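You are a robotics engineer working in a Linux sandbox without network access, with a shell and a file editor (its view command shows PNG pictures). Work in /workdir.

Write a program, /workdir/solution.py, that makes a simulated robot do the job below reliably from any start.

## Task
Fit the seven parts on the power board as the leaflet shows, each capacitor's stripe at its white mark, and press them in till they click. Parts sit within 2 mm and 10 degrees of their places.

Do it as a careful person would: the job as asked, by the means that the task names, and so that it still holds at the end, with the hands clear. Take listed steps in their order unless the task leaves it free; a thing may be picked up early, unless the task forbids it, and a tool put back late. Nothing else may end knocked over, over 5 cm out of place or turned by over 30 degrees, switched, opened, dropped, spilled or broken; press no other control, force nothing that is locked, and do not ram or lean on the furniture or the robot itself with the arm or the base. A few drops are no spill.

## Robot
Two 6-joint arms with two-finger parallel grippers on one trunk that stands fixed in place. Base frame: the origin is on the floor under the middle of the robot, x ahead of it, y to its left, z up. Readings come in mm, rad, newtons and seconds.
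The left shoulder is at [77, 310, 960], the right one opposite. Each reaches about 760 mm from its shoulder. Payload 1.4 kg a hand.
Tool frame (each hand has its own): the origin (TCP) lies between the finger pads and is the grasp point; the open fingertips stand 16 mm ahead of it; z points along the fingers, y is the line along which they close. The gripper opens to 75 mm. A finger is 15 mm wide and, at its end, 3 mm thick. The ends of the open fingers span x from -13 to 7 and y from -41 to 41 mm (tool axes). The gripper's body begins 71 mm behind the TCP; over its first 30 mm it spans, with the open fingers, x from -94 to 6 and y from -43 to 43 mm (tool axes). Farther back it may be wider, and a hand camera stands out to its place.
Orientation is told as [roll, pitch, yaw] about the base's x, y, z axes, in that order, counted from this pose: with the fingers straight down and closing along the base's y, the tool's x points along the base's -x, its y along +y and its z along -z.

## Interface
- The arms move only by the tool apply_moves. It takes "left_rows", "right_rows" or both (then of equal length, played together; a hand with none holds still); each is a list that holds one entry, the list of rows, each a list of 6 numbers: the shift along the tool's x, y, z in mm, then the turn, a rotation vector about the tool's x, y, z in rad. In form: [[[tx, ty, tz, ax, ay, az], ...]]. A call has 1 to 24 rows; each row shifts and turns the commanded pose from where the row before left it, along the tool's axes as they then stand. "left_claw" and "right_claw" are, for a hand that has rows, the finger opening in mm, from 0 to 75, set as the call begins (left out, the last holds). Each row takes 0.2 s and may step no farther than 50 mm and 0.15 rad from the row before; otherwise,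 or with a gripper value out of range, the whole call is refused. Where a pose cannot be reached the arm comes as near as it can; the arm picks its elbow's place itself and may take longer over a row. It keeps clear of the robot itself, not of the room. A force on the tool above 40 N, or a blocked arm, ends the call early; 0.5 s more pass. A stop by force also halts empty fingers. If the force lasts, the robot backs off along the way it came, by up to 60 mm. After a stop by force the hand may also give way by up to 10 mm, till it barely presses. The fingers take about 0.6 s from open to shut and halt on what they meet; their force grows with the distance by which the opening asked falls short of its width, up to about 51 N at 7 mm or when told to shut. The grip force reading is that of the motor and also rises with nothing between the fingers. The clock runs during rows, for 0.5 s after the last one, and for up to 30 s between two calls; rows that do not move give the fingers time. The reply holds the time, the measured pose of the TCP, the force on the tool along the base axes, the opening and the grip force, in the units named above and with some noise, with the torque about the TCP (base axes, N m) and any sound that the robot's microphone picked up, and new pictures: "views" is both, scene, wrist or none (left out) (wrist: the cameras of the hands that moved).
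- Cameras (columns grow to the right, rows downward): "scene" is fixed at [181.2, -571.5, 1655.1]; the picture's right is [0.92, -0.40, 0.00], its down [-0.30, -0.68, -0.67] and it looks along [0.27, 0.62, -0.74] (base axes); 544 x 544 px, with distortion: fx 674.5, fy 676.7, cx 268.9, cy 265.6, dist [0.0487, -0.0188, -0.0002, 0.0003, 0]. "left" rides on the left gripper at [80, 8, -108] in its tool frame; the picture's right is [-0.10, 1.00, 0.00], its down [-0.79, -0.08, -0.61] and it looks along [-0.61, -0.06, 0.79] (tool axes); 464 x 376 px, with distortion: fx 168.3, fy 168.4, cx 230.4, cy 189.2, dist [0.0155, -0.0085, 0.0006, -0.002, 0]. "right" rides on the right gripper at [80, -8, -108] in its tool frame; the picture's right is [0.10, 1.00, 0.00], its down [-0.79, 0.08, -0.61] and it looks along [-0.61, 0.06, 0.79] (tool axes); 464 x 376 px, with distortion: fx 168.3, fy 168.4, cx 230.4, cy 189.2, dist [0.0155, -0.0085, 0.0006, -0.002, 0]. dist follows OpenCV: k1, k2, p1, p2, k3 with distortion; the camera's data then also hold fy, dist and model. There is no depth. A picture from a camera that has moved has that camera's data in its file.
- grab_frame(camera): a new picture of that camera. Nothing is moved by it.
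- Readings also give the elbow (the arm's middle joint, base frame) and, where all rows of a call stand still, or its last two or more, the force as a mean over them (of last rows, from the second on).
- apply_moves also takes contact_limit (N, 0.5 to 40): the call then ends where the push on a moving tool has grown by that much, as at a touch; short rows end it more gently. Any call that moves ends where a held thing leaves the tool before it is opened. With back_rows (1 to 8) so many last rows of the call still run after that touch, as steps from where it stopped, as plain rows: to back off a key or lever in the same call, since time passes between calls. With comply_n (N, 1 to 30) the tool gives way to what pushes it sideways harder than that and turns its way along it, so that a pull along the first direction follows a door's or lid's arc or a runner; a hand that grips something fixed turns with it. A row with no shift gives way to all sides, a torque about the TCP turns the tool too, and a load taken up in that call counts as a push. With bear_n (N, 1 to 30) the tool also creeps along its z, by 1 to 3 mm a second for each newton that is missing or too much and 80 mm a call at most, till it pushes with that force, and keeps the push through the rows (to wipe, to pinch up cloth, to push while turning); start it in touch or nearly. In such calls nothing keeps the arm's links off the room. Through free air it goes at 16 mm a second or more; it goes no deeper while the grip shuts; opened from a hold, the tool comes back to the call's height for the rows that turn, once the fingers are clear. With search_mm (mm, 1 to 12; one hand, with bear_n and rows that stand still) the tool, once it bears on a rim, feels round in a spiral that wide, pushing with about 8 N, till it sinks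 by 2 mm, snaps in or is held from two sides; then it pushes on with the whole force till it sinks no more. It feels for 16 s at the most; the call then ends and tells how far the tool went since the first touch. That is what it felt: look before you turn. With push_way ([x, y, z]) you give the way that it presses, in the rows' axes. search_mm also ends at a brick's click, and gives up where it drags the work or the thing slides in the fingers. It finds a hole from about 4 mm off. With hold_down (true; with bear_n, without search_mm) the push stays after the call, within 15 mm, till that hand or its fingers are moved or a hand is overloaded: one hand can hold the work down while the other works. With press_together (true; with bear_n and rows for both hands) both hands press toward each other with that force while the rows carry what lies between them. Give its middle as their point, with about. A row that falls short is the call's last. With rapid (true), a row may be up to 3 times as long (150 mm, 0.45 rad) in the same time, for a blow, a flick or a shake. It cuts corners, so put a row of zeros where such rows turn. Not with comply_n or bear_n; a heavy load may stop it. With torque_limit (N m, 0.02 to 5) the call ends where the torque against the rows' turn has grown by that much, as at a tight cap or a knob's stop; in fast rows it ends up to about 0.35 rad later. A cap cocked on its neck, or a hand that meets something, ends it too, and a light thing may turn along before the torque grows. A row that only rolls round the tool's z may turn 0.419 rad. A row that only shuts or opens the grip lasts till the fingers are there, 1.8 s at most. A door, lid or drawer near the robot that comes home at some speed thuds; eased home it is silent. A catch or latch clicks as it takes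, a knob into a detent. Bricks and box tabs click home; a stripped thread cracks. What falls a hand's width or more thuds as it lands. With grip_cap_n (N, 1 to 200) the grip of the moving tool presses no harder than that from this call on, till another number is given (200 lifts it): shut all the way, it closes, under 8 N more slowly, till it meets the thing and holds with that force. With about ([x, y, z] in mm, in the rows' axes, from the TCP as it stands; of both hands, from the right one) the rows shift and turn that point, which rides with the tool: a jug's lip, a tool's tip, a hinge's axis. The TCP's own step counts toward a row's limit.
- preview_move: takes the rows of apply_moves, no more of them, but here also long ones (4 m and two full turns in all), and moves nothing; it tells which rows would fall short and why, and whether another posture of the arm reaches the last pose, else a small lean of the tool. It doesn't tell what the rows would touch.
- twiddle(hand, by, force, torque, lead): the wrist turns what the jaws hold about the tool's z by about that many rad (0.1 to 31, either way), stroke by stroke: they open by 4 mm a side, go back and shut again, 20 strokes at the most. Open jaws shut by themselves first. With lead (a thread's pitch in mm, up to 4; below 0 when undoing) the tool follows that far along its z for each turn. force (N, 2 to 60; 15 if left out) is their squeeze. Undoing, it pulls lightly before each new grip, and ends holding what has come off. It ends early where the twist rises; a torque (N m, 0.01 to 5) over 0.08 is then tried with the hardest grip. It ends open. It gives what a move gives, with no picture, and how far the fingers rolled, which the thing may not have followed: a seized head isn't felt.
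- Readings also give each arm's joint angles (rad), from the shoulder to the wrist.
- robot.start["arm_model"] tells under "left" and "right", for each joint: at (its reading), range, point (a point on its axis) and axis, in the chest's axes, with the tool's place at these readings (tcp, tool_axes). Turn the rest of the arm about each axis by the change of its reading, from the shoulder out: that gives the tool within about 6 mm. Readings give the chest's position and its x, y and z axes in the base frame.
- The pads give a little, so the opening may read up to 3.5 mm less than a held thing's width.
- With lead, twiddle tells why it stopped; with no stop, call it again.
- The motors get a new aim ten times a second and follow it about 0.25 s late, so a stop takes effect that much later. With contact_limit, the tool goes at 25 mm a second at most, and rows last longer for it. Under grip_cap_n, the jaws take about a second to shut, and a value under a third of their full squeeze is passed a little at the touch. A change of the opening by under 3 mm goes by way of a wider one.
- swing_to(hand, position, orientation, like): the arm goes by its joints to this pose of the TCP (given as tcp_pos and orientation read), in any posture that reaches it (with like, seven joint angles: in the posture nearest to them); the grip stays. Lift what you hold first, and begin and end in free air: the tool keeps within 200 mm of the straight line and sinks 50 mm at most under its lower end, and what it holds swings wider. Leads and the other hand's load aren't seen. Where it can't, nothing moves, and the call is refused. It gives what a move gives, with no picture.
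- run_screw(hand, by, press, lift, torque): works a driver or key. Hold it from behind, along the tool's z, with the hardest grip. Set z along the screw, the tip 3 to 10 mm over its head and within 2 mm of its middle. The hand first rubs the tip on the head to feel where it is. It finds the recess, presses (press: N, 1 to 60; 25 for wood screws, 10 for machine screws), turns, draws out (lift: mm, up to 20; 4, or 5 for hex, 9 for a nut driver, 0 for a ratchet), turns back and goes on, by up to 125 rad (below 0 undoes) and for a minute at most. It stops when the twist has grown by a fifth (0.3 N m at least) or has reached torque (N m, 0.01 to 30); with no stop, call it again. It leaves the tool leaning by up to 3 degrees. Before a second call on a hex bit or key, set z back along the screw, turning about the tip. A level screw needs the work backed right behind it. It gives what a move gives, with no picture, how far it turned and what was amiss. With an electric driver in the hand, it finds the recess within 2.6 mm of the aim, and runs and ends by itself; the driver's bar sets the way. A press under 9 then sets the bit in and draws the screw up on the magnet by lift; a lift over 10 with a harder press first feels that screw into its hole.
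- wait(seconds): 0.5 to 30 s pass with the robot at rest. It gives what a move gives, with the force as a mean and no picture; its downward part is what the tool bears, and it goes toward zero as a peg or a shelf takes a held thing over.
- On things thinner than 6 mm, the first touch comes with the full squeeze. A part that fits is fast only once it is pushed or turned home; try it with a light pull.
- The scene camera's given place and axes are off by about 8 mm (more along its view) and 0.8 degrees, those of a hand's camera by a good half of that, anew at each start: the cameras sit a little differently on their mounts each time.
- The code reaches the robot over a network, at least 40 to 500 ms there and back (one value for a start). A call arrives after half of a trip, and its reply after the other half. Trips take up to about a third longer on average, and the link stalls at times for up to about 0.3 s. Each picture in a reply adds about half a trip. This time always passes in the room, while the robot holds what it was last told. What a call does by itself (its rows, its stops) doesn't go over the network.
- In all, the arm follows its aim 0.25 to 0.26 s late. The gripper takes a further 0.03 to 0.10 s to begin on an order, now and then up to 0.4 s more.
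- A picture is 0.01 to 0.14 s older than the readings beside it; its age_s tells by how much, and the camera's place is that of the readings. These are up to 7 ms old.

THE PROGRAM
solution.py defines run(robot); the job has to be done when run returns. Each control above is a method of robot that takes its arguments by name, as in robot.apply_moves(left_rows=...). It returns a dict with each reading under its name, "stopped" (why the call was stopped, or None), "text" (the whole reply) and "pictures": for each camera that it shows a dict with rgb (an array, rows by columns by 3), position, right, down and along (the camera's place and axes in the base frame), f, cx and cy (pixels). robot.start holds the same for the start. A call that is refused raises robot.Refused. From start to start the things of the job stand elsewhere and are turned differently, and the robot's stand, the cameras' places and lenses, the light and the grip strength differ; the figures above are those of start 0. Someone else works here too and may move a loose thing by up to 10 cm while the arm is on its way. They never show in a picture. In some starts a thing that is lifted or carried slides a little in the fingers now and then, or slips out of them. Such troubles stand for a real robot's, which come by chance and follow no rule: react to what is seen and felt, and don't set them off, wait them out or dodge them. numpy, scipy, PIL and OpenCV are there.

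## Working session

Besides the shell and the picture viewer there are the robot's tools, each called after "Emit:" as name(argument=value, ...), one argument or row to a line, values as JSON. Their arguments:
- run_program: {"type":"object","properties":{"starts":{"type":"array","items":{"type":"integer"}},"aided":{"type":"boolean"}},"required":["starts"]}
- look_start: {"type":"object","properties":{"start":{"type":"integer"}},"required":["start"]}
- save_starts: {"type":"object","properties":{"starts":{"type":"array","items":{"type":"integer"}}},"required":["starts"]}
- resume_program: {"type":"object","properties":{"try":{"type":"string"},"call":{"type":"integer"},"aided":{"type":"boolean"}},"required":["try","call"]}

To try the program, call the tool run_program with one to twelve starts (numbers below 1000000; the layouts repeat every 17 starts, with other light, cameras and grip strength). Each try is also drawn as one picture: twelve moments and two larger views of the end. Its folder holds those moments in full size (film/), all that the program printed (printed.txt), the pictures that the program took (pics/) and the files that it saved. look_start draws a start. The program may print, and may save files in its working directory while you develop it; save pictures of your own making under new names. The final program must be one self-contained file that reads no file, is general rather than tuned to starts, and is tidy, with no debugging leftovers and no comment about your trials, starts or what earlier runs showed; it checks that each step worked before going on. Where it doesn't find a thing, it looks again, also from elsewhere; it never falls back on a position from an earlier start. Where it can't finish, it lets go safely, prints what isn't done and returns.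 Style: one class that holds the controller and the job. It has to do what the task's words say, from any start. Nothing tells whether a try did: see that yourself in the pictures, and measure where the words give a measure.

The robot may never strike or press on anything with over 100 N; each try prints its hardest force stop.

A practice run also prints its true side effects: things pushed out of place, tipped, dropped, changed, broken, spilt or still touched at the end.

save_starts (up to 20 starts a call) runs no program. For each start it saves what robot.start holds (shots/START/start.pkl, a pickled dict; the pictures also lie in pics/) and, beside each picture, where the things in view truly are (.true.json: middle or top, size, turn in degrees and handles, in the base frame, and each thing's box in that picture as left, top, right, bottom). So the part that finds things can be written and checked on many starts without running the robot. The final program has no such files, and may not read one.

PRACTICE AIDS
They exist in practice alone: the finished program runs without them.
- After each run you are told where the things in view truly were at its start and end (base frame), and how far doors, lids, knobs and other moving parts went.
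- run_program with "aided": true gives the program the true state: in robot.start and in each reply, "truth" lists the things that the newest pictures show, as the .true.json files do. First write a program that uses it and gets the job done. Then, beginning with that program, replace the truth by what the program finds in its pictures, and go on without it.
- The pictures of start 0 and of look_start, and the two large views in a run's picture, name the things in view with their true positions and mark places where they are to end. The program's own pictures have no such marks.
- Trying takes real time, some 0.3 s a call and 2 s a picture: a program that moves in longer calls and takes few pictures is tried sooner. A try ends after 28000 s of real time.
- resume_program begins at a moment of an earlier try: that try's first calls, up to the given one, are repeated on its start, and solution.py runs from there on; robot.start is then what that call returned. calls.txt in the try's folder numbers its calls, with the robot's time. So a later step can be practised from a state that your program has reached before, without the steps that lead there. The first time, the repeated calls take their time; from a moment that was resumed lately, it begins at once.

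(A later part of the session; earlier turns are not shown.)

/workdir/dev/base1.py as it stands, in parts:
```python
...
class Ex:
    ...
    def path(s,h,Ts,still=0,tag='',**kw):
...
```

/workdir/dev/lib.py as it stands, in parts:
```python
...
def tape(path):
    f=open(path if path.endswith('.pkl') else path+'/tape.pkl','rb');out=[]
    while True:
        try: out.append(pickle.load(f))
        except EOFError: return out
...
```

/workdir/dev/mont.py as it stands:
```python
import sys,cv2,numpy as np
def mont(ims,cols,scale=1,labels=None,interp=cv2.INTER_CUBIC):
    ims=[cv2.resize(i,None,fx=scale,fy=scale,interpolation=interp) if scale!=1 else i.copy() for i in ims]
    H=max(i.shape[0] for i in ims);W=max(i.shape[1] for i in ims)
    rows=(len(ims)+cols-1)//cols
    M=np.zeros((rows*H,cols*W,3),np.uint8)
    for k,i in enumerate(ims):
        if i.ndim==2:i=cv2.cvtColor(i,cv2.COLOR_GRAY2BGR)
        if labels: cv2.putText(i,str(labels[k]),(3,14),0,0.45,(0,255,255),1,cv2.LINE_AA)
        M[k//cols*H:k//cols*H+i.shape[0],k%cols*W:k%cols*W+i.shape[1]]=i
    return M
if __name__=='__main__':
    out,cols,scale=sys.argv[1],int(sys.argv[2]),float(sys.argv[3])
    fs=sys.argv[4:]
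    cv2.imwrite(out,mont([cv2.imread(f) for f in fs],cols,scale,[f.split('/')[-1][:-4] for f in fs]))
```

View /workdir/runs/024_start2007/film.png

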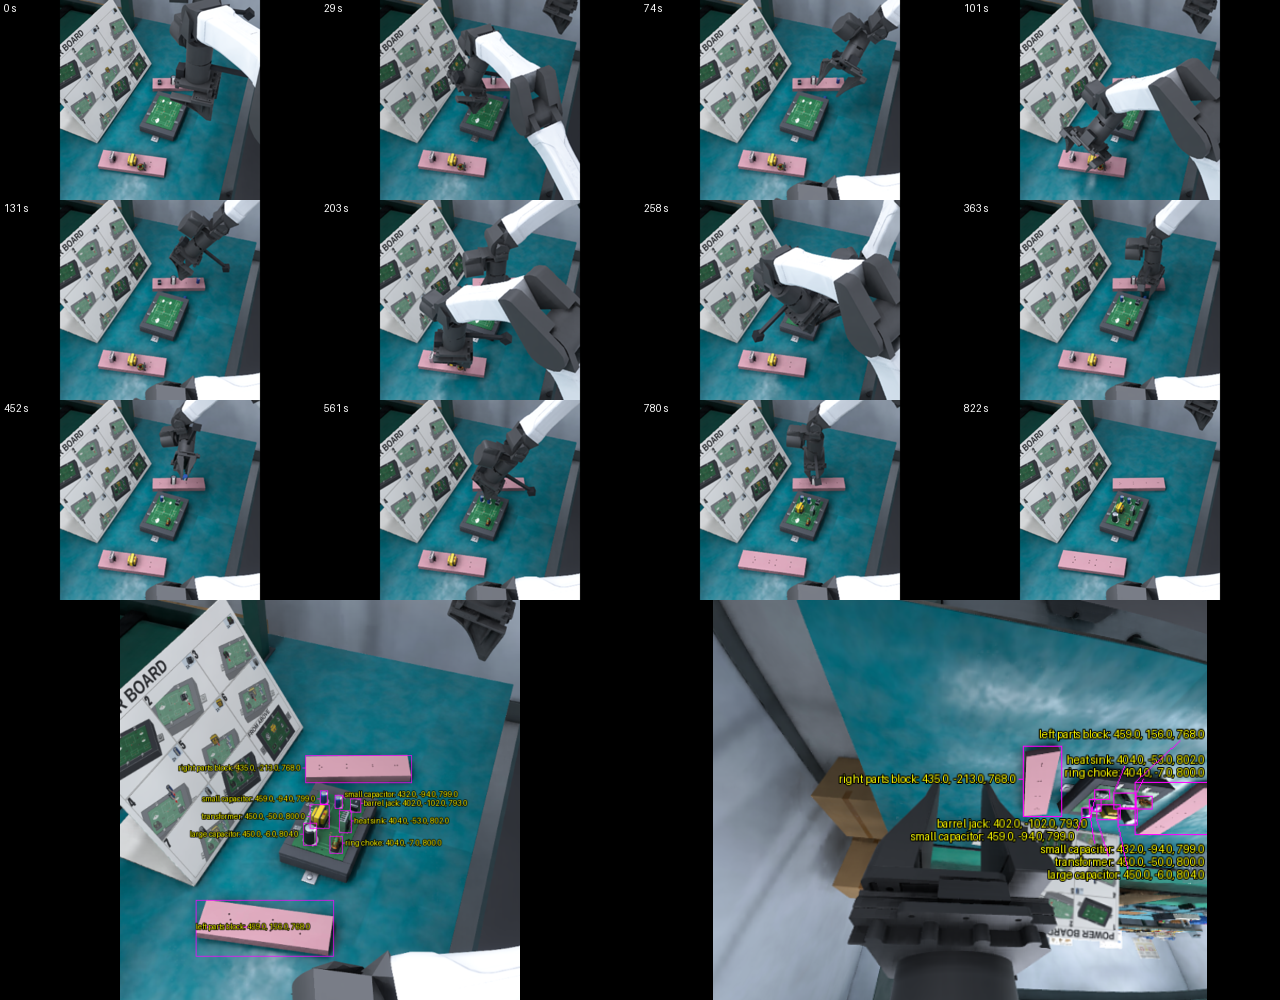

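View /workdir/runs/024_start2026/film.png

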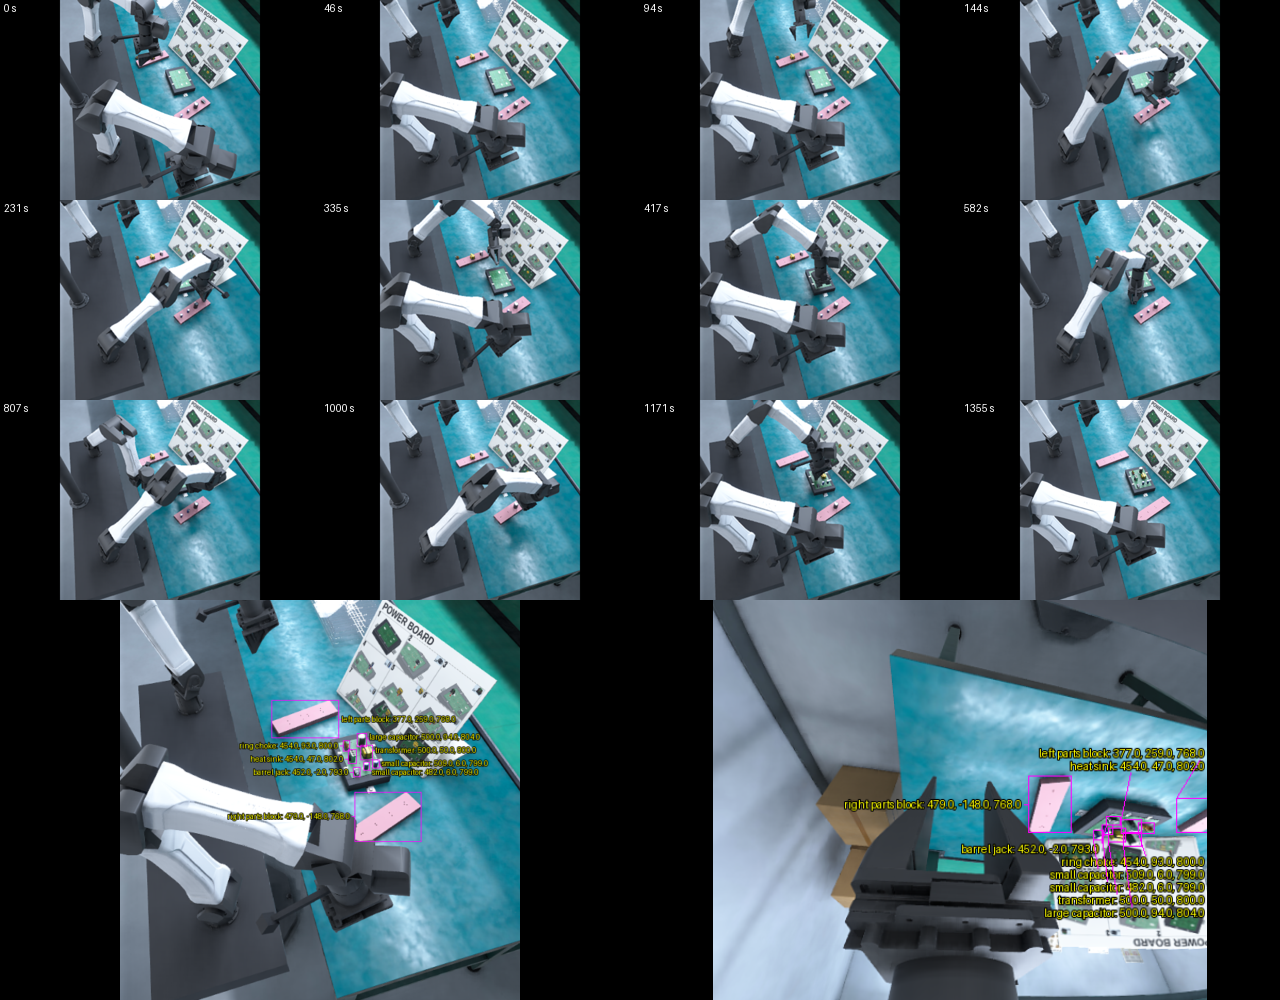

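Emit:
run_program(
  starts=[2018,2020,2022,2027,2028,2029],
)

```text
start 2018: the program ran to its end; ended at 1407 s after 451 calls; force stops 0; side effects: none; picture: runs/025_start2018/film.png
truly, at the start (base frame, mm): barrel jack middle [423.0, -266.0, 779.0], turned -62.0 degrees; ring choke middle [270.0, 83.0, 782.0], turned -11.0 degrees; small capacitor middle [278.0, -335.0, 782.0], turned -9.0 degrees; small capacitor middle [317.0, -314.0, 783.0], turned -73.0 degrees; transformer middle [322.0, 92.0, 786.0], turned -82.0 degrees; heat sink middle [387.0, 94.0, 783.0], turned 75.0 degrees; large capacitor middle [370.0, -294.0, 787.0], turned -45.0 degrees; right parts block middle [359.0, -300.0, 768.0], turned -62.0 degrees; left parts block middle [322.0, 92.0, 768.0], turned -82.0 degrees; power board leaflet middle [600.0, 42.0, 893.0], turned -103.0 degrees
truly, at the end (base frame, mm): barrel jack middle [352.0, -102.0, 793.0], turned -88.0 degrees; ring choke middle [354.0, -7.0, 800.0], turned -88.0 degrees; small capacitor middle [382.0, -94.0, 799.0], turned -88.0 degrees; small capacitor middle [409.0, -94.0, 799.0], turned -91.0 degrees; transformer middle [400.0, -50.0, 800.0], turned -89.0 degrees; heat sink middle [354.0, -53.0, 802.0], turned -90.0 degrees; large capacitor middle [400.0, -6.0, 804.0], turned -89.0 degrees; right parts block middle [359.0, -300.0, 768.0], turned -63.0 degrees; left parts block middle [322.0, 91.0, 768.0], turned -82.0 degrees; clear blister tray middle [580.0, 650.0, 830.0], turned 90.0 degrees; clear blister tray middle [580.0, 650.0, 810.0], turned 90.0 degrees; clear blister tray middle [580.0, 649.0, 790.0], turned 89.0 degrees; clear blister tray middle [580.0, 651.0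, 770.0], turned 90.0 degrees
Setback: the right hand's fingers missed the ring choke.
Setback: the right hand has met something.
Setback: the right arm has no clear way.
Setback: the left arm has no clear way.
All seven parts sit in the board.

start 2020: the program ran to its end; ended at 945 s after 295 calls; force stops 0; side effects: none; picture: runs/025_start2020/film.png
truly, at the start (base frame, mm): barrel jack middle [605.0, -231.0, 779.0], turned -110.0 degrees; ring choke middle [248.0, 264.0, 782.0], turned -1.0 degrees; small capacitor middle [454.0, -161.0, 782.0], turned -48.0 degrees; small capacitor middle [541.0, -152.0, 766.0], turned -60.0 degrees; transformer middle [324.0, 237.0, 786.0], turned -106.0 degrees; heat sink middle [368.0, 157.0, 768.0], turned 76.0 degrees; large capacitor middle [557.0, -224.0, 787.0], turned -1.0 degrees; left parts block middle [324.0, 237.0, 768.0], turned -106.0 degrees; power board leaflet middle [597.0, 110.0, 893.0], turned -74.0 degrees; right parts block middle [536.0, -207.0, 768.0], turned -110.0 degrees
truly, at the end (base frame, mm): barrel jack middle [402.0, -52.0, 793.0], turned -89.0 degrees; ring choke middle [404.0, 43.0, 800.0], turned -89.0 degrees; small capacitor middle [459.0, -44.0, 799.0], turned -91.0 degrees; small capacitor middle [432.0, -44.0, 799.0], turned -89.0 degrees; transformer middle [450.0, 0.0, 800.0], turned -88.0 degrees; heat sink middle [404.0, -3.0, 802.0], turned -90.0 degrees; large capacitor middle [450.0, 44.0, 804.0], turned -91.0 degrees; left parts block middle [324.0, 237.0, 768.0], turned -106.0 degrees; right parts block middle [534.0, -208.0, 768.0], turned -109.0 degrees
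Setback: it isn't clear how the small capacitor lies.
Setback: it isn't clear how the small capacitor lies.
All seven parts sit in the board.

start 2022: the program ran to its end; ended at 1201 s after 452 calls; force stops 0; side effects: none; picture: runs/025_start2022/film.png
truly, at the start (base frame, mm): barrel jack middle [494.0, -243.0, 779.0], turned -76.0 degrees; ring choke middle [507.0, 200.0, 786.0], turned -84.0 degrees; small capacitor middle [351.0, -279.0, 785.0], turned -76.0 degrees; small capacitor middle [394.0, -268.0, 785.0], turned 14.0 degrees; transformer middle [562.0, 205.0, 786.0], turned -84.0 degrees; heat sink middle [621.0, 211.0, 788.0], turned -84.0 degrees; large capacitor middle [443.0, -256.0, 790.0], turned -166.0 degrees; right parts block middle [423.0, -261.0, 768.0], turned -76.0 degrees; left parts block middle [562.0, 205.0, 768.0], turned -84.0 degrees
truly, at the end (base frame, mm): barrel jack middle [502.0, -102.0, 793.0], turned -91.0 degrees; ring choke middle [504.0, -7.0, 800.0], turned -91.0 degrees; small capacitor middle [532.0, -94.0, 799.0], turned -87.0 degrees; small capacitor middle [559.0, -94.0, 799.0], turned -92.0 degrees; transformer middle [550.0, -50.0, 800.0], turned -92.0 degrees; heat sink middle [504.0, -53.0, 802.0], turned -92.0 degrees; large capacitor middle [550.0, -6.0, 804.0], turned -90.0 degrees; right parts block middle [423.0, -261.0, 768.0], turned -76.0 degrees; left parts block middle [561.0, 205.0, 768.0], turned -85.0 degrees
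All seven parts sit in the board.
Not pressed home: 1 of the parts in the board popped up and didn't click again.

start 2027: the program ran to its end; ended at 705 s after 232 calls; force stops 0; side effects: none; picture: runs/025_start2027/film.png
truly, at the start (base frame, mm): barrel jack middle [606.0, -194.0, 784.0], turned -172.0 degrees; ring choke middle [280.0, 240.0, 782.0], turned -24.0 degrees; small capacitor middle [470.0, -231.0, 785.0], turned -72.0 degrees; small capacitor middle [513.0, -217.0, 785.0], turned 18.0 degrees; transformer middle [335.0, 216.0, 786.0], turned -115.0 degrees; heat sink middle [389.0, 191.0, 788.0], turned -115.0 degrees; large capacitor middle [560.0, -201.0, 790.0], turned -162.0 degrees; left parts block middle [335.0, 216.0, 768.0], turned -115.0 degrees; power board leaflet middle [613.0, 110.0, 893.0], turned -76.0 degrees
truly, at the end (base frame, mm): barrel jack middle [402.0, -52.0, 793.0], turned -91.0 degrees; ring choke middle [404.0, 43.0, 800.0], turned -93.0 degrees; small capacitor middle [432.0, -44.0, 799.0], turned -88.0 degrees; small capacitor middle [459.0, -44.0, 799.0], turned -88.0 degrees; transformer middle [450.0, 0.0, 800.0], turned -89.0 degrees; heat sink middle [404.0, -3.0, 802.0], turned -91.0 degrees; large capacitor middle [450.0, 44.0, 804.0], turned -90.0 degrees; left parts block middle [335.0, 216.0, 768.0], turned -115.0 degrees; right parts block middle [541.0, -208.0, 768.0], turned -72.0 degrees
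Setback: it isn't clear how the ring choke lies.
Setback: it isn't clear how the ring choke lies.
All seven parts sit in the board.

start 2028: the program ran to its end; ended at 1253 s after 421 calls; force stops 0; side effects: none; picture: runs/025_start2028/film.png
truly, at the start (base frame, mm): barrel jack middle [475.0, -124.0, 783.0], turned 107.0 degrees; ring choke middle [517.0, 281.0, 782.0], turned -50.0 degrees; small capacitor middle [332.0, -116.0, 783.0], turned 80.0 degrees; small capacitor middle [368.0, -147.0, 783.0], turned 39.0 degrees; transformer middle [448.0, 240.0, 786.0], turned -69.0 degrees; heat sink middle [310.0, 208.0, 768.0], turned 85.0 degrees; large capacitor middle [423.0, -136.0, 790.0], turned -177.0 degrees; left parts block middle [448.0, 240.0, 768.0], turned -69.0 degrees; right parts block middle [403.0, -137.0, 768.0], turned -87.0 degrees
truly, at the end (base frame, mm): barrel jack middle [452.0, 48.0, 793.0], turned -87.0 degrees; ring choke middle [454.0, 143.0, 800.0], turned -91.0 degrees; small capacitor middle [509.0, 56.0, 799.0], turned -89.0 degrees; small capacitor middle [482.0, 56.0, 799.0], turned -92.0 degrees; transformer middle [500.0, 100.0, 800.0], turned -89.0 degrees; heat sink middle [454.0, 97.0, 802.0], turned -88.0 degrees; large capacitor middle [500.0, 144.0, 804.0], turned -89.0 degrees; left parts block middle [448.0, 240.0, 768.0], turned -69.0 degrees; right parts block middle [403.0, -137.0, 768.0], turned -87.0 degrees
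Setback: the barrel jack slipped out of the left hand.
Setback: the right hand was stopped.
Setback: the heat sink has shifted in the fingers.
All seven parts sit in the board.

start 2029: the program ran to its end; ended at 899 s after 298 calls; force stops 0; side effects: none; picture: runs/025_start2029/film.png
truly, at the start (base frame, mm): barrel jack middle [525.0, -208.0, 779.0], turned -95.0 degrees; ring choke middle [387.0, 306.0, 786.0], turned -107.0 degrees; small capacitor middle [320.0, -187.0, 766.0], turned -81.0 degrees; small capacitor middle [422.0, -199.0, 785.0], turned -5.0 degrees; transformer middle [439.0, 290.0, 786.0], turned -107.0 degrees; heat sink middle [563.0, 241.0, 768.0], turned -13.0 degrees; large capacitor middle [494.0, -151.0, 778.0], turned -91.0 degrees; left parts block middle [439.0, 290.0, 768.0], turned -107.0 degrees; right parts block middle [452.0, -202.0, 768.0], turned -95.0 degrees; power board leaflet middle [696.0, 63.0, 893.0], turned -91.0 degrees
truly, at the end (base frame, mm): barrel jack middle [452.0, -2.0, 793.0], turned -92.0 degrees; ring choke middle [454.0, 93.0, 800.0], turned 92.0 degrees; small capacitor middle [509.0, 6.0, 799.0], turned -90.0 degrees; small capacitor middle [482.0, 6.0, 799.0], turned -91.0 degrees; transformer middle [500.0, 50.0, 800.0], turned -91.0 degrees; heat sink middle [454.0, 47.0, 802.0], turned -88.0 degrees; large capacitor middle [500.0, 94.0, 804.0], turned -90.0 degrees; left parts block middle [439.0, 290.0, 768.0], turned -107.0 degrees; right parts block middle [451.0, -202.0, 768.0], turned -95.0 degrees
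Setback: the small capacitor isn't where it was.
All seven parts sit in the board.
```

```bash
cd /workdir; grep -n "snaps\b.*=\|pops\b.*=\|heard" src/50_rig.py src/60_plan.py; echo; grep -l "PRESSED HOME" runs/*/out.txt; grep -h "PRESSED HOME" runs/*/out.txt | head -20; ls runs/025_start2022; grep -v "apply_moves$\|grab_frame$" runs/025_start2022/calls.txt | head; ls runs/025_start2022/pics | grep png | tr '\n' ' '; cat runs/025_start2022/printed.txt
```

```text
src/50_rig.py:26:        self.snaps = self.pops = 0
src/50_rig.py:65:        sounds = " ".join(re.findall("heard.*", reply["text"].lower()))
src/50_rig.py:66:        self.snaps += sounds.count("snap") + sounds.count("click")
src/50_rig.py:67:        self.pops += sounds.count("pop")
src/50_rig.py:68:        if "heard" in reply["text"]: self.log("~~", re.findall("heard.*", reply["text"]))  #DBG

runs/020_start1768/out.txt
runs/020_start1769/out.txt
runs/020_start1770/out.txt
runs/020_start1772/out.txt
runs/020_start1776/out.txt
runs/020_start1779/out.txt
runs/021_start1790/out.txt
runs/022_start1807/out.txt
1154 PRESSED HOME heat sink left 6 [ 1.28 -0.59  0.28] [-0.4  0.3 11. ]
653 PRESSED HOME small capacitor right 4 [-1.45 -0.16  1.62] [-0.6  0.1 10.5]
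397 PRESSED HOME ring choke right 2 [ 2.12  1.11 -1.28] [-1.  -0.5 11.6]
600 PRESSED HOME heat sink left 6 [-0.76 -0.9   0.4 ] [0.6 0.5 9.4]
498 PRESSED HOME small capacitor right 3 [-0.62  1.16  1.41] [ 0.6 -0.1 10.8]
515 PRESSED HOME small capacitor right 3 [-0.25 -1.14  1.97] [-0.1 -0.3  9.1]
528 PRESSED HOME barrel jack right 3 [-0.42  0.34  1.82] [ 1.   0.  10.9]
547 PRESSED HOME ring choke left 3 [-0.44 -0.78  1.65] [-0.1 -0.1  8.1]
608 PRESSED HOME transformer right 4 [ 1.56 -0.07  0.62] [-0.1 -0.3  8. ]
621 PRESSED HOME small capacitor right 4 [-0.32 -1.09  1.67] [ 0.9 -0.6 10.4]
637 PRESSED HOME small capacitor right 5 [-2.04 -0.15  1.65] [-0.3 -0.6  9.5]
764 PRESSED HOME heat sink right 6 [ 0.2  -1.25  1.6 ] [-0.2 -0.2 10. ]
885 PRESSED HOME large capacitor left 7 [ 1.83  1.17 -0.4 ] [-0.3  0.3 10.6]
459 PRESSED HOME ring choke left 2 [-0.52  1.46  0.91] [ 0.8  0.9 11. ]
1012 PRESSED HOME heat sink left 6 [ 0.68 -4.43 -1.93] [-0.1  0.1  1.4]
456 PRESSED HOME barrel jack left 1 [ 0.13  0.8  -0.46] [ 0.4 -0.1  0. ]
calls.txt
film
film.png
pics
printed.txt
solution.py
000_left.png 000_right.png 000_scene.png 001_left.png 001_right.png 004_left.png 006_left.png 008_left.png 009_left.png 011_left.png 012_left.png 014_left.png 015_left.png 018_right.png 020_right.png 022_right.png 023_right.png 025_right.png 026_right.png 028_right.png 029_right.png 033_left.png 034_left.png 036_left.png 040_left.png 044_left.png 046_left.png 049_left.png 051_right.png 053_right.png 054_right.png 057_right.png 059_right.png 062_right.png 065_right.png 067_right.png 074_right.png 080_right.png 087_right.png 101_left.png 104_left.png 114_left.png 117_left.png 139_right.png 143_right.png 149_right.png 151_left.png 154_right.png 158_right.png 185_right.png 188_right.png 195_right.png 196_left.png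 199_right.png 200_left.png 203_right.png 207_right.png 242_left.png 245_left.png 252_left.png 255_left.png 299_left.png 302_left.png 310_left.png 316_left.png 322_left.png 374_right.png 377_right.png 384_right.png 385_left.png 389_right.png 394_right.png 398_right.png All seven parts sit in the board.
Not pressed home: 1 of the parts in the board popped up and didn't click again.
```

View /workdir/runs/025_start2022/film.png

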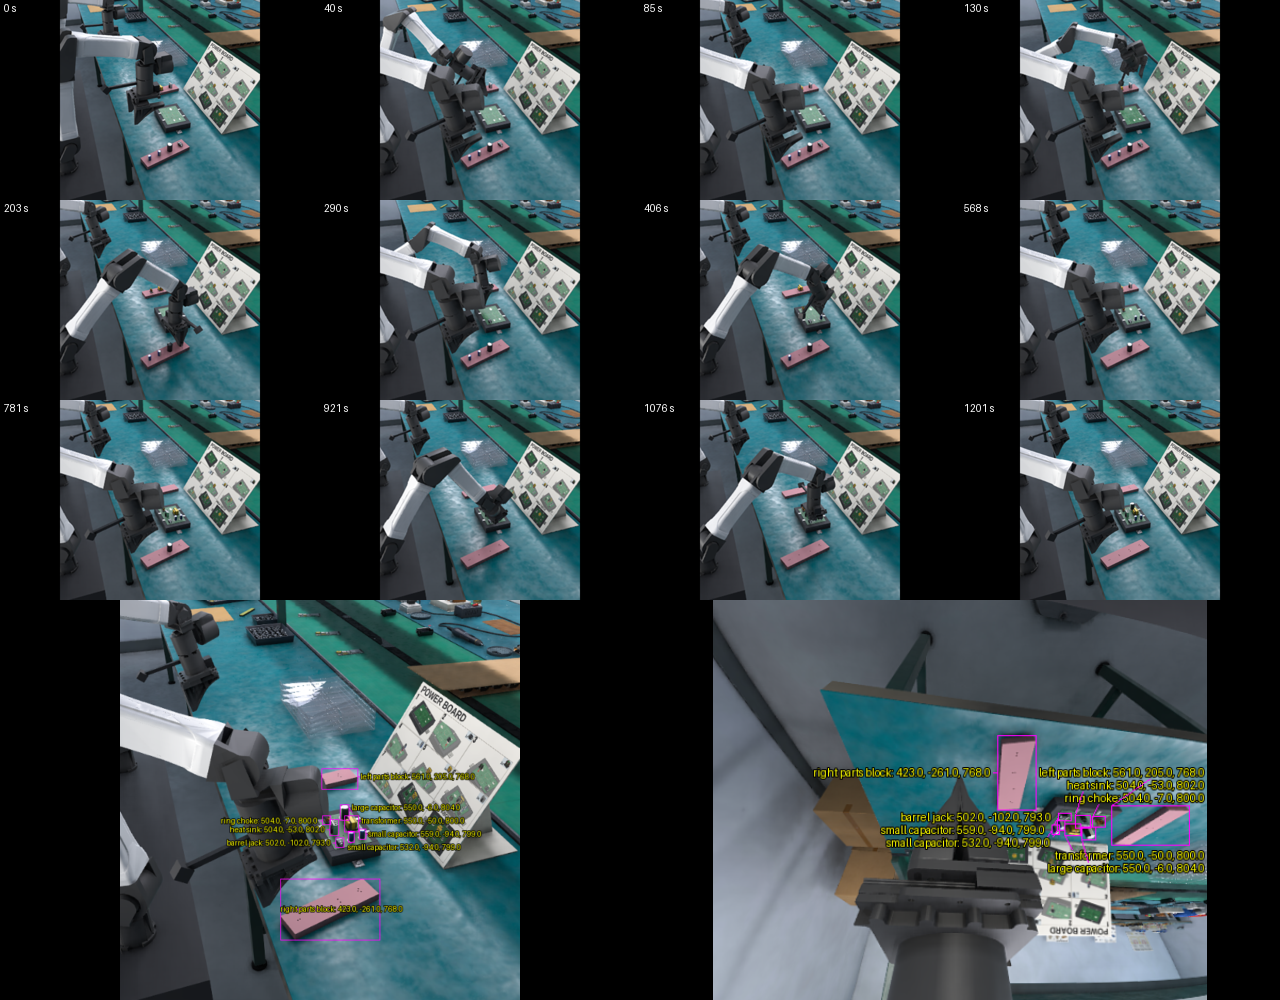

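```bash
cd /workdir; cat > /tmp/p.py <<'E'
import sys; sys.path[:0]=['/workdir/dev']
from lib import *
Z={'barrel jack':793,'ring choke':800,'small capacitor':799,'transformer':800,'heat sink':802,'large capacitor':804}
for d in ['020_start1768','020_start1769','020_start1770','020_start1772','020_start1776','020_start1779','021_start1790','022_start1807']:
    T=tape('/workdir/runs/'+d);want=0;print(d)
    for n,name,k,tag,r in T:
        h=re.findall('heard.*',r.get('text','').lower())
        if h and ('pop' in ' '.join(h) or want): print('  ',n,round(r['clock']),h); want=2 if 'pop' in ' '.join(h) else want
        if want and r.get('truth') and r.get('pictures'):
            want-=1;print('     truth',n,[(t['name'][:6],round(t['centre'][2]-Z[t['name']],1),t.get('tilt')) for t in r['truth'] if t['name'] in Z and abs(t['centre'][2]-Z[t['name']])<6])
E
timeout 200 python3 /tmp/p.py; grep -h "~~" runs/02[0-2]*/out.txt | cut -d' ' -f3- | sed 's/[0-9.]\+/N/g' | sort | uniq -c | sort -rn | head; grep -B14 -A6 "PRESSED HOME" runs/022_start1807/out.txt | cut -c1-170
```

```text
020_start1768
   63 244 ['heard: pop']
     truth 65 [('barrel', 1.0, 2)]
   68 264 ['heard: snap']
     truth 70 [('barrel', 1.0, 1)]
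   352 1142 ['heard: pop']
   358 1154 ['heard: snap']
     truth 360 [('barrel', 0.0, 0), ('ring c', 0.0, 0), ('small ', 0.0, 0), ('small ', 0.0, 0), ('transf', 0.0, 0), ('heat s', 0.0, 0)]
     truth 363 [('barrel', 0.0, 0), ('ring c', 0.0, 0), ('small ', 0.0, 0), ('small ', 0.0, 0), ('transf', 0.0, 0), ('heat s', 0.0, 0)]
020_start1769
   207 636 ['heard: pop']
   213 653 ['heard: snap']
     truth 215 [('barrel', 0.0, 0), ('ring c', 0.0, 0), ('small ', 0.0, 0), ('small ', 0.0, 0)]
     truth 218 [('barrel', 0.0, 0), ('ring c', 0.0, 0), ('small ', 0.0, 0), ('small ', 0.0, 0)]
020_start1770
   123 389 ['heard: pop']
   127 397 ['heard: snap']
     truth 129 [('barrel', 0.0, 0), ('ring c', 0.0, 0)]
     truth 132 [('barrel', 0.0, 0), ('ring c', 0.0, 0)]
020_start1772
   173 570 ['heard: pop']
   174 576 ['heard: snap']
   175 582 ['heard: pop']
     truth 175 [('barrel', 0.0, 0), ('ring c', 0.0, 0), ('small ', 0.0, 0), ('small ', 0.0, 0), ('transf', 0.0, 0), ('heat s', 1.0, 0)]
   176 583 ['heard: snap']
   178 586 ['heard: pop']
   183 600 ['heard: snap']
     truth 185 [('barrel', 0.0, 0), ('ring c', 0.0, 0), ('small ', 0.0, 0), ('small ', 0.0, 0), ('transf', 0.0, 0), ('heat s', 0.0, 0)]
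     truth 188 [('barrel', 0.0, 0), ('ring c', 0.0, 0), ('small ', 0.0, 0), ('small ', 0.0, 0), ('transf', 0.0, 0), ('heat s', 0.0, 0)]
020_start1776
   132 415 ['heard: snap, pop']
     truth 133 [('barrel', 0.0, 0), ('ring c', 0.0, 0), ('small ', 0.0, 0), ('small ', 0.0, 0)]
     truth 138 [('barrel', 0.0, 0), ('ring c', 0.0, 0), ('small ', 0.0, 0), ('small ', 0.0, 0)]
   154 478 ['heard: pop']
   155 482 ['heard: snap']
     truth 155 [('barrel', 0.0, 0), ('ring c', 0.0, 0), ('small ', 0.0, 0), ('small ', 0.0, 0)]
   164 500 ['heard: pop']
   170 515 ['heard: snap']
     truth 184 [('barrel', 0.0, 0), ('ring c', 0.0, 0), ('small ', 0.0, 0), ('small ', 0.0, 0)]
     truth 187 [('barrel', 0.0, 0), ('ring c', 0.0, 0), ('small ', 0.0, 0), ('small ', 0.0, 0)]
   260 752 ['heard: pop']
   266 764 ['heard: snap']
     truth 268 [('barrel', 0.0, 0), ('ring c', 0.0, 0), ('small ', 0.0, 0), ('small ', 0.0, 0), ('transf', 0.0, 0), ('heat s', 0.0, 0)]
     truth 271 [('barrel', 0.0, 0), ('ring c', 0.0, 0), ('small ', 0.0, 0), ('small ', 0.0, 0), ('transf', 0.0, 0), ('heat s', 0.0, 0)]
   303 868 ['heard: pop']
   309 885 ['heard: snap']
020_start1779
   139 442 ['heard: pop']
   145 459 ['heard: snap']
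     truth 147 [('barrel', 0.0, 0), ('ring c', 0.0, 0)]
     truth 149 [('barrel', 0.0, 0), ('ring c', 0.0, 0)]
021_start1790
   307 989 ['heard: pop']
   314 1010 ['heard: snap']
     truth 317 [('barrel', 0.0, 0), ('ring c', 0.0, 0), ('small ', 0.0, 0), ('small ', 0.0, 0), ('transf', 0.0, 0), ('heat s', 0.0, 0)]
     truth 320 [('barrel', 0.0, 0), ('ring c', 0.0, 0), ('small ', 0.0, 0), ('small ', 0.0, 0), ('transf', 0.0, 0), ('heat s', 0.0, 0)]
022_start1807
   132 434 ['heard: pop']
   140 454 ['heard: snap']
     truth 144 [('barrel', 0.0, 0)]
     truth 147 [('barrel', 0.0, 0)]
    254 ['heard: snap']
     18 ['heard: pop']
      5 ['heard: thud']
      1 ['heard: thud, thud']
      1 ['heard: snap, pop']
420   pressed [ 0.95 -0.82  0.92 -0.4  -0.19  0.18] [-1.2 -1.4  5.6] 
420 sight right (np.float32(0.9275367), array([ 0.13,  0.05,  0.91,  0.  ,  0.  , -0.  ]))
420 grip right barrel jack [ 2.2  -0.31 -2.68  0.17  1.6  -0.34] miss 0.06 632 -276.00 vs [-9.2  4.2 -0.2] yaw -89/-89 tilt 2/2
420 stand barrel jack before [ 0.21 -1.79  2.7  -0.69 -0.44  0.08] after [ 0.53 -4.46  4.68 -2.16 -0.53  0.13] True
420 CYCLE barrel jack 2 [-0.06 -0.43  0.  ] [ 0.14 -0.26  0.  ]
432   rubbed [ 1.54 -0.42  1.21 -0.52 -0.05 -0.2 ] [2.7 2.9 0.4] 
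434 ~~ ['heard: snap']
434   pressed [ 1.49 -0.86 -0.81 -0.62 -0.04 -0.03] [-0.6 -0.5  6.5] snap
434 ~~ ['heard: pop']
436 released 40.40 18 1 1
449   approach left [ 0.03  0.03  2.28  0.34 -0.19 -0.16] [-2. -9.  8. -4.  3. -2.] [-1.7  1.2  0.3]
451   approach left [ 0.52  0.67  1.29 -0.06 -0.01 -0.02] [-1. -3.  1.  4. -0.  1.] [0.8 0.9 0.2]
453   approach left [-0.05 -1.76 -0.1   0.12 -0.01  0.02] [ 2.  5. -9.  2.  0.  0.] [ 1.  -0.2  0.6]
454 ~~ ['heard: snap']
456 PRESSED HOME barrel jack left 1 [ 0.13  0.8  -0.46] [ 0.4 -0.1  0. ]
458 ===== ring choke 57.20
458 PICK ring choke left 9.03 pass 21.40 21.64 [ 0.11  0.09 -0.99]
465 confirm ring choke [ 1.46  0.82  0.16  0.01 -0.   -0.12] miss 0.18 0.11 643 -3277.60 [0] vs [-10.    6.8   1.7] yaw 130/-50 tilt 97/95
467   approach left [ 1.02 -0.18  1.47  0.01  0.04  0.01] [ 1. -1. -5.  6.  1. -1.] [0.1 0.  0.1]
468   approach left [-0.31 -0.76 -0.03  0.01 -0.06 -0.04] [ 2. -2.  4. -1. -1. -2.] [0.3 0.6 0.3]
468 confirm ring choke [-0.45 -0.23  0.09  0.33  0.12  0.27] miss 0.17 0.11 737 -3796.71 [0] vs [-10.4   6.5   1.8] yaw 131/-50 tilt 97/95
```

```bash
cd /workdir; md5sum solution.py /tmp/solution_024.py runs/025_start2029/solution.py; grep -c "DBG\|open(\|pickle\|truth" solution.py; grep -E "~~|PRESSED HOME|released" runs/020_start1776/out.txt | cut -c1-70 | sed -n 1,32p; cat runs/024_*/printed.txt runs/025_*/printed.txt | sort | uniq -c | sort -rn; grep -l "slipped out" runs/024_*/printed.txt runs/025_*/printed.txt | wc -l
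```

```text
defde28870613beec8e7a5943f209bec  solution.py
defde28870613beec8e7a5943f209bec  /tmp/solution_024.py
defde28870613beec8e7a5943f209bec  runs/025_start2029/solution.py
0
211 ~~ ['heard: snap']
215 released 31.20 18 ['snap']
248 ~~ ['heard: snap']
256 released 28.10 18 ['snap']
355 ~~ ['heard: snap']
362 released 30.50 18 ['snap']
415 ~~ ['heard: snap, pop']
478 ~~ ['heard: pop']
482 ~~ ['heard: snap']
485 released 30.90 18 ['snap', 'pop', 'pop', 'snap']
498 PRESSED HOME small capacitor right 3 [-0.62  1.16  1.41] [ 0.6 -0.
500 ~~ ['heard: pop']
515 ~~ ['heard: snap']
515 PRESSED HOME small capacitor right 3 [-0.25 -1.14  1.97] [-0.1 -0.
528 PRESSED HOME barrel jack right 3 [-0.42  0.34  1.82] [ 1.   0.  10
547 PRESSED HOME ring choke left 3 [-0.44 -0.78  1.65] [-0.1 -0.1  8.1
580 ~~ ['heard: snap']
589 released 45.80 16 ['snap']
608 PRESSED HOME transformer right 4 [ 1.56 -0.07  0.62] [-0.1 -0.3  8
621 PRESSED HOME small capacitor right 4 [-0.32 -1.09  1.67] [ 0.9 -0.
637 ~~ ['heard: snap']
637 PRESSED HOME small capacitor right 5 [-2.04 -0.15  1.65] [-0.3 -0.
744 ~~ ['heard: snap']
752 ~~ ['heard: pop']
752 released 41.90 18 ['snap', 'pop']
764 ~~ ['heard: snap']
764 PRESSED HOME heat sink right 6 [ 0.2  -1.25  1.6 ] [-0.2 -0.2 10. 
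857 ~~ ['heard: snap']
866 released 31.70 10 ['snap']
868 ~~ ['heard: pop']
885 ~~ ['heard: snap']
885 PRESSED HOME large capacitor left 7 [ 1.83  1.17 -0.4 ] [-0.3  0.3
     18 All seven parts sit in the board.
      4 Setback: it isn't clear how the ring choke lies.
      3 Setback: it isn't clear how the heat sink lies.
      2 Setback: the right hand's fingers missed the ring choke.
      2 Setback: the barrel jack slipped out of the right hand.
      2 Setback: it isn't clear how the small capacitor lies.
      2 Setback: it isn't clear how the barrel jack lies.
      1 Setback: the transformer has shifted in the fingers.
      1 Setback: the small capacitor slipped out of the right hand.
      1 Setback: the small capacitor isn't where it was.
      1 Setback: the small capacitor doesn't go into its holes.
      1 Setback: the ring choke slipped out of the left hand.
      1 Setback: the right hand was stopped.
      1 Setback: the right hand has met something.
      1 Setback: the right arm has no clear way.
      1 Setback: the left hand's fingers missed the barrel jack.
      1 Setback: the left arm has no clear way.
      1 Setback: the heat sink slipped out of the left hand.
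      1 Setback: the heat sink has shifted in the fingers.
      1 Setback: the heat sink doesn't go into its holes.
      1 Setback: the barrel jack slipped out of the left hand.
      1 Setback: the barrel jack has shifted in the fingers.
      1 Setback: the barrel jack doesn't go into its holes.
      1 Setback: no hand gets at the barrel jack.
      1 Not pressed home: 1 of the parts in the board popped up and didn't click again.
6
```

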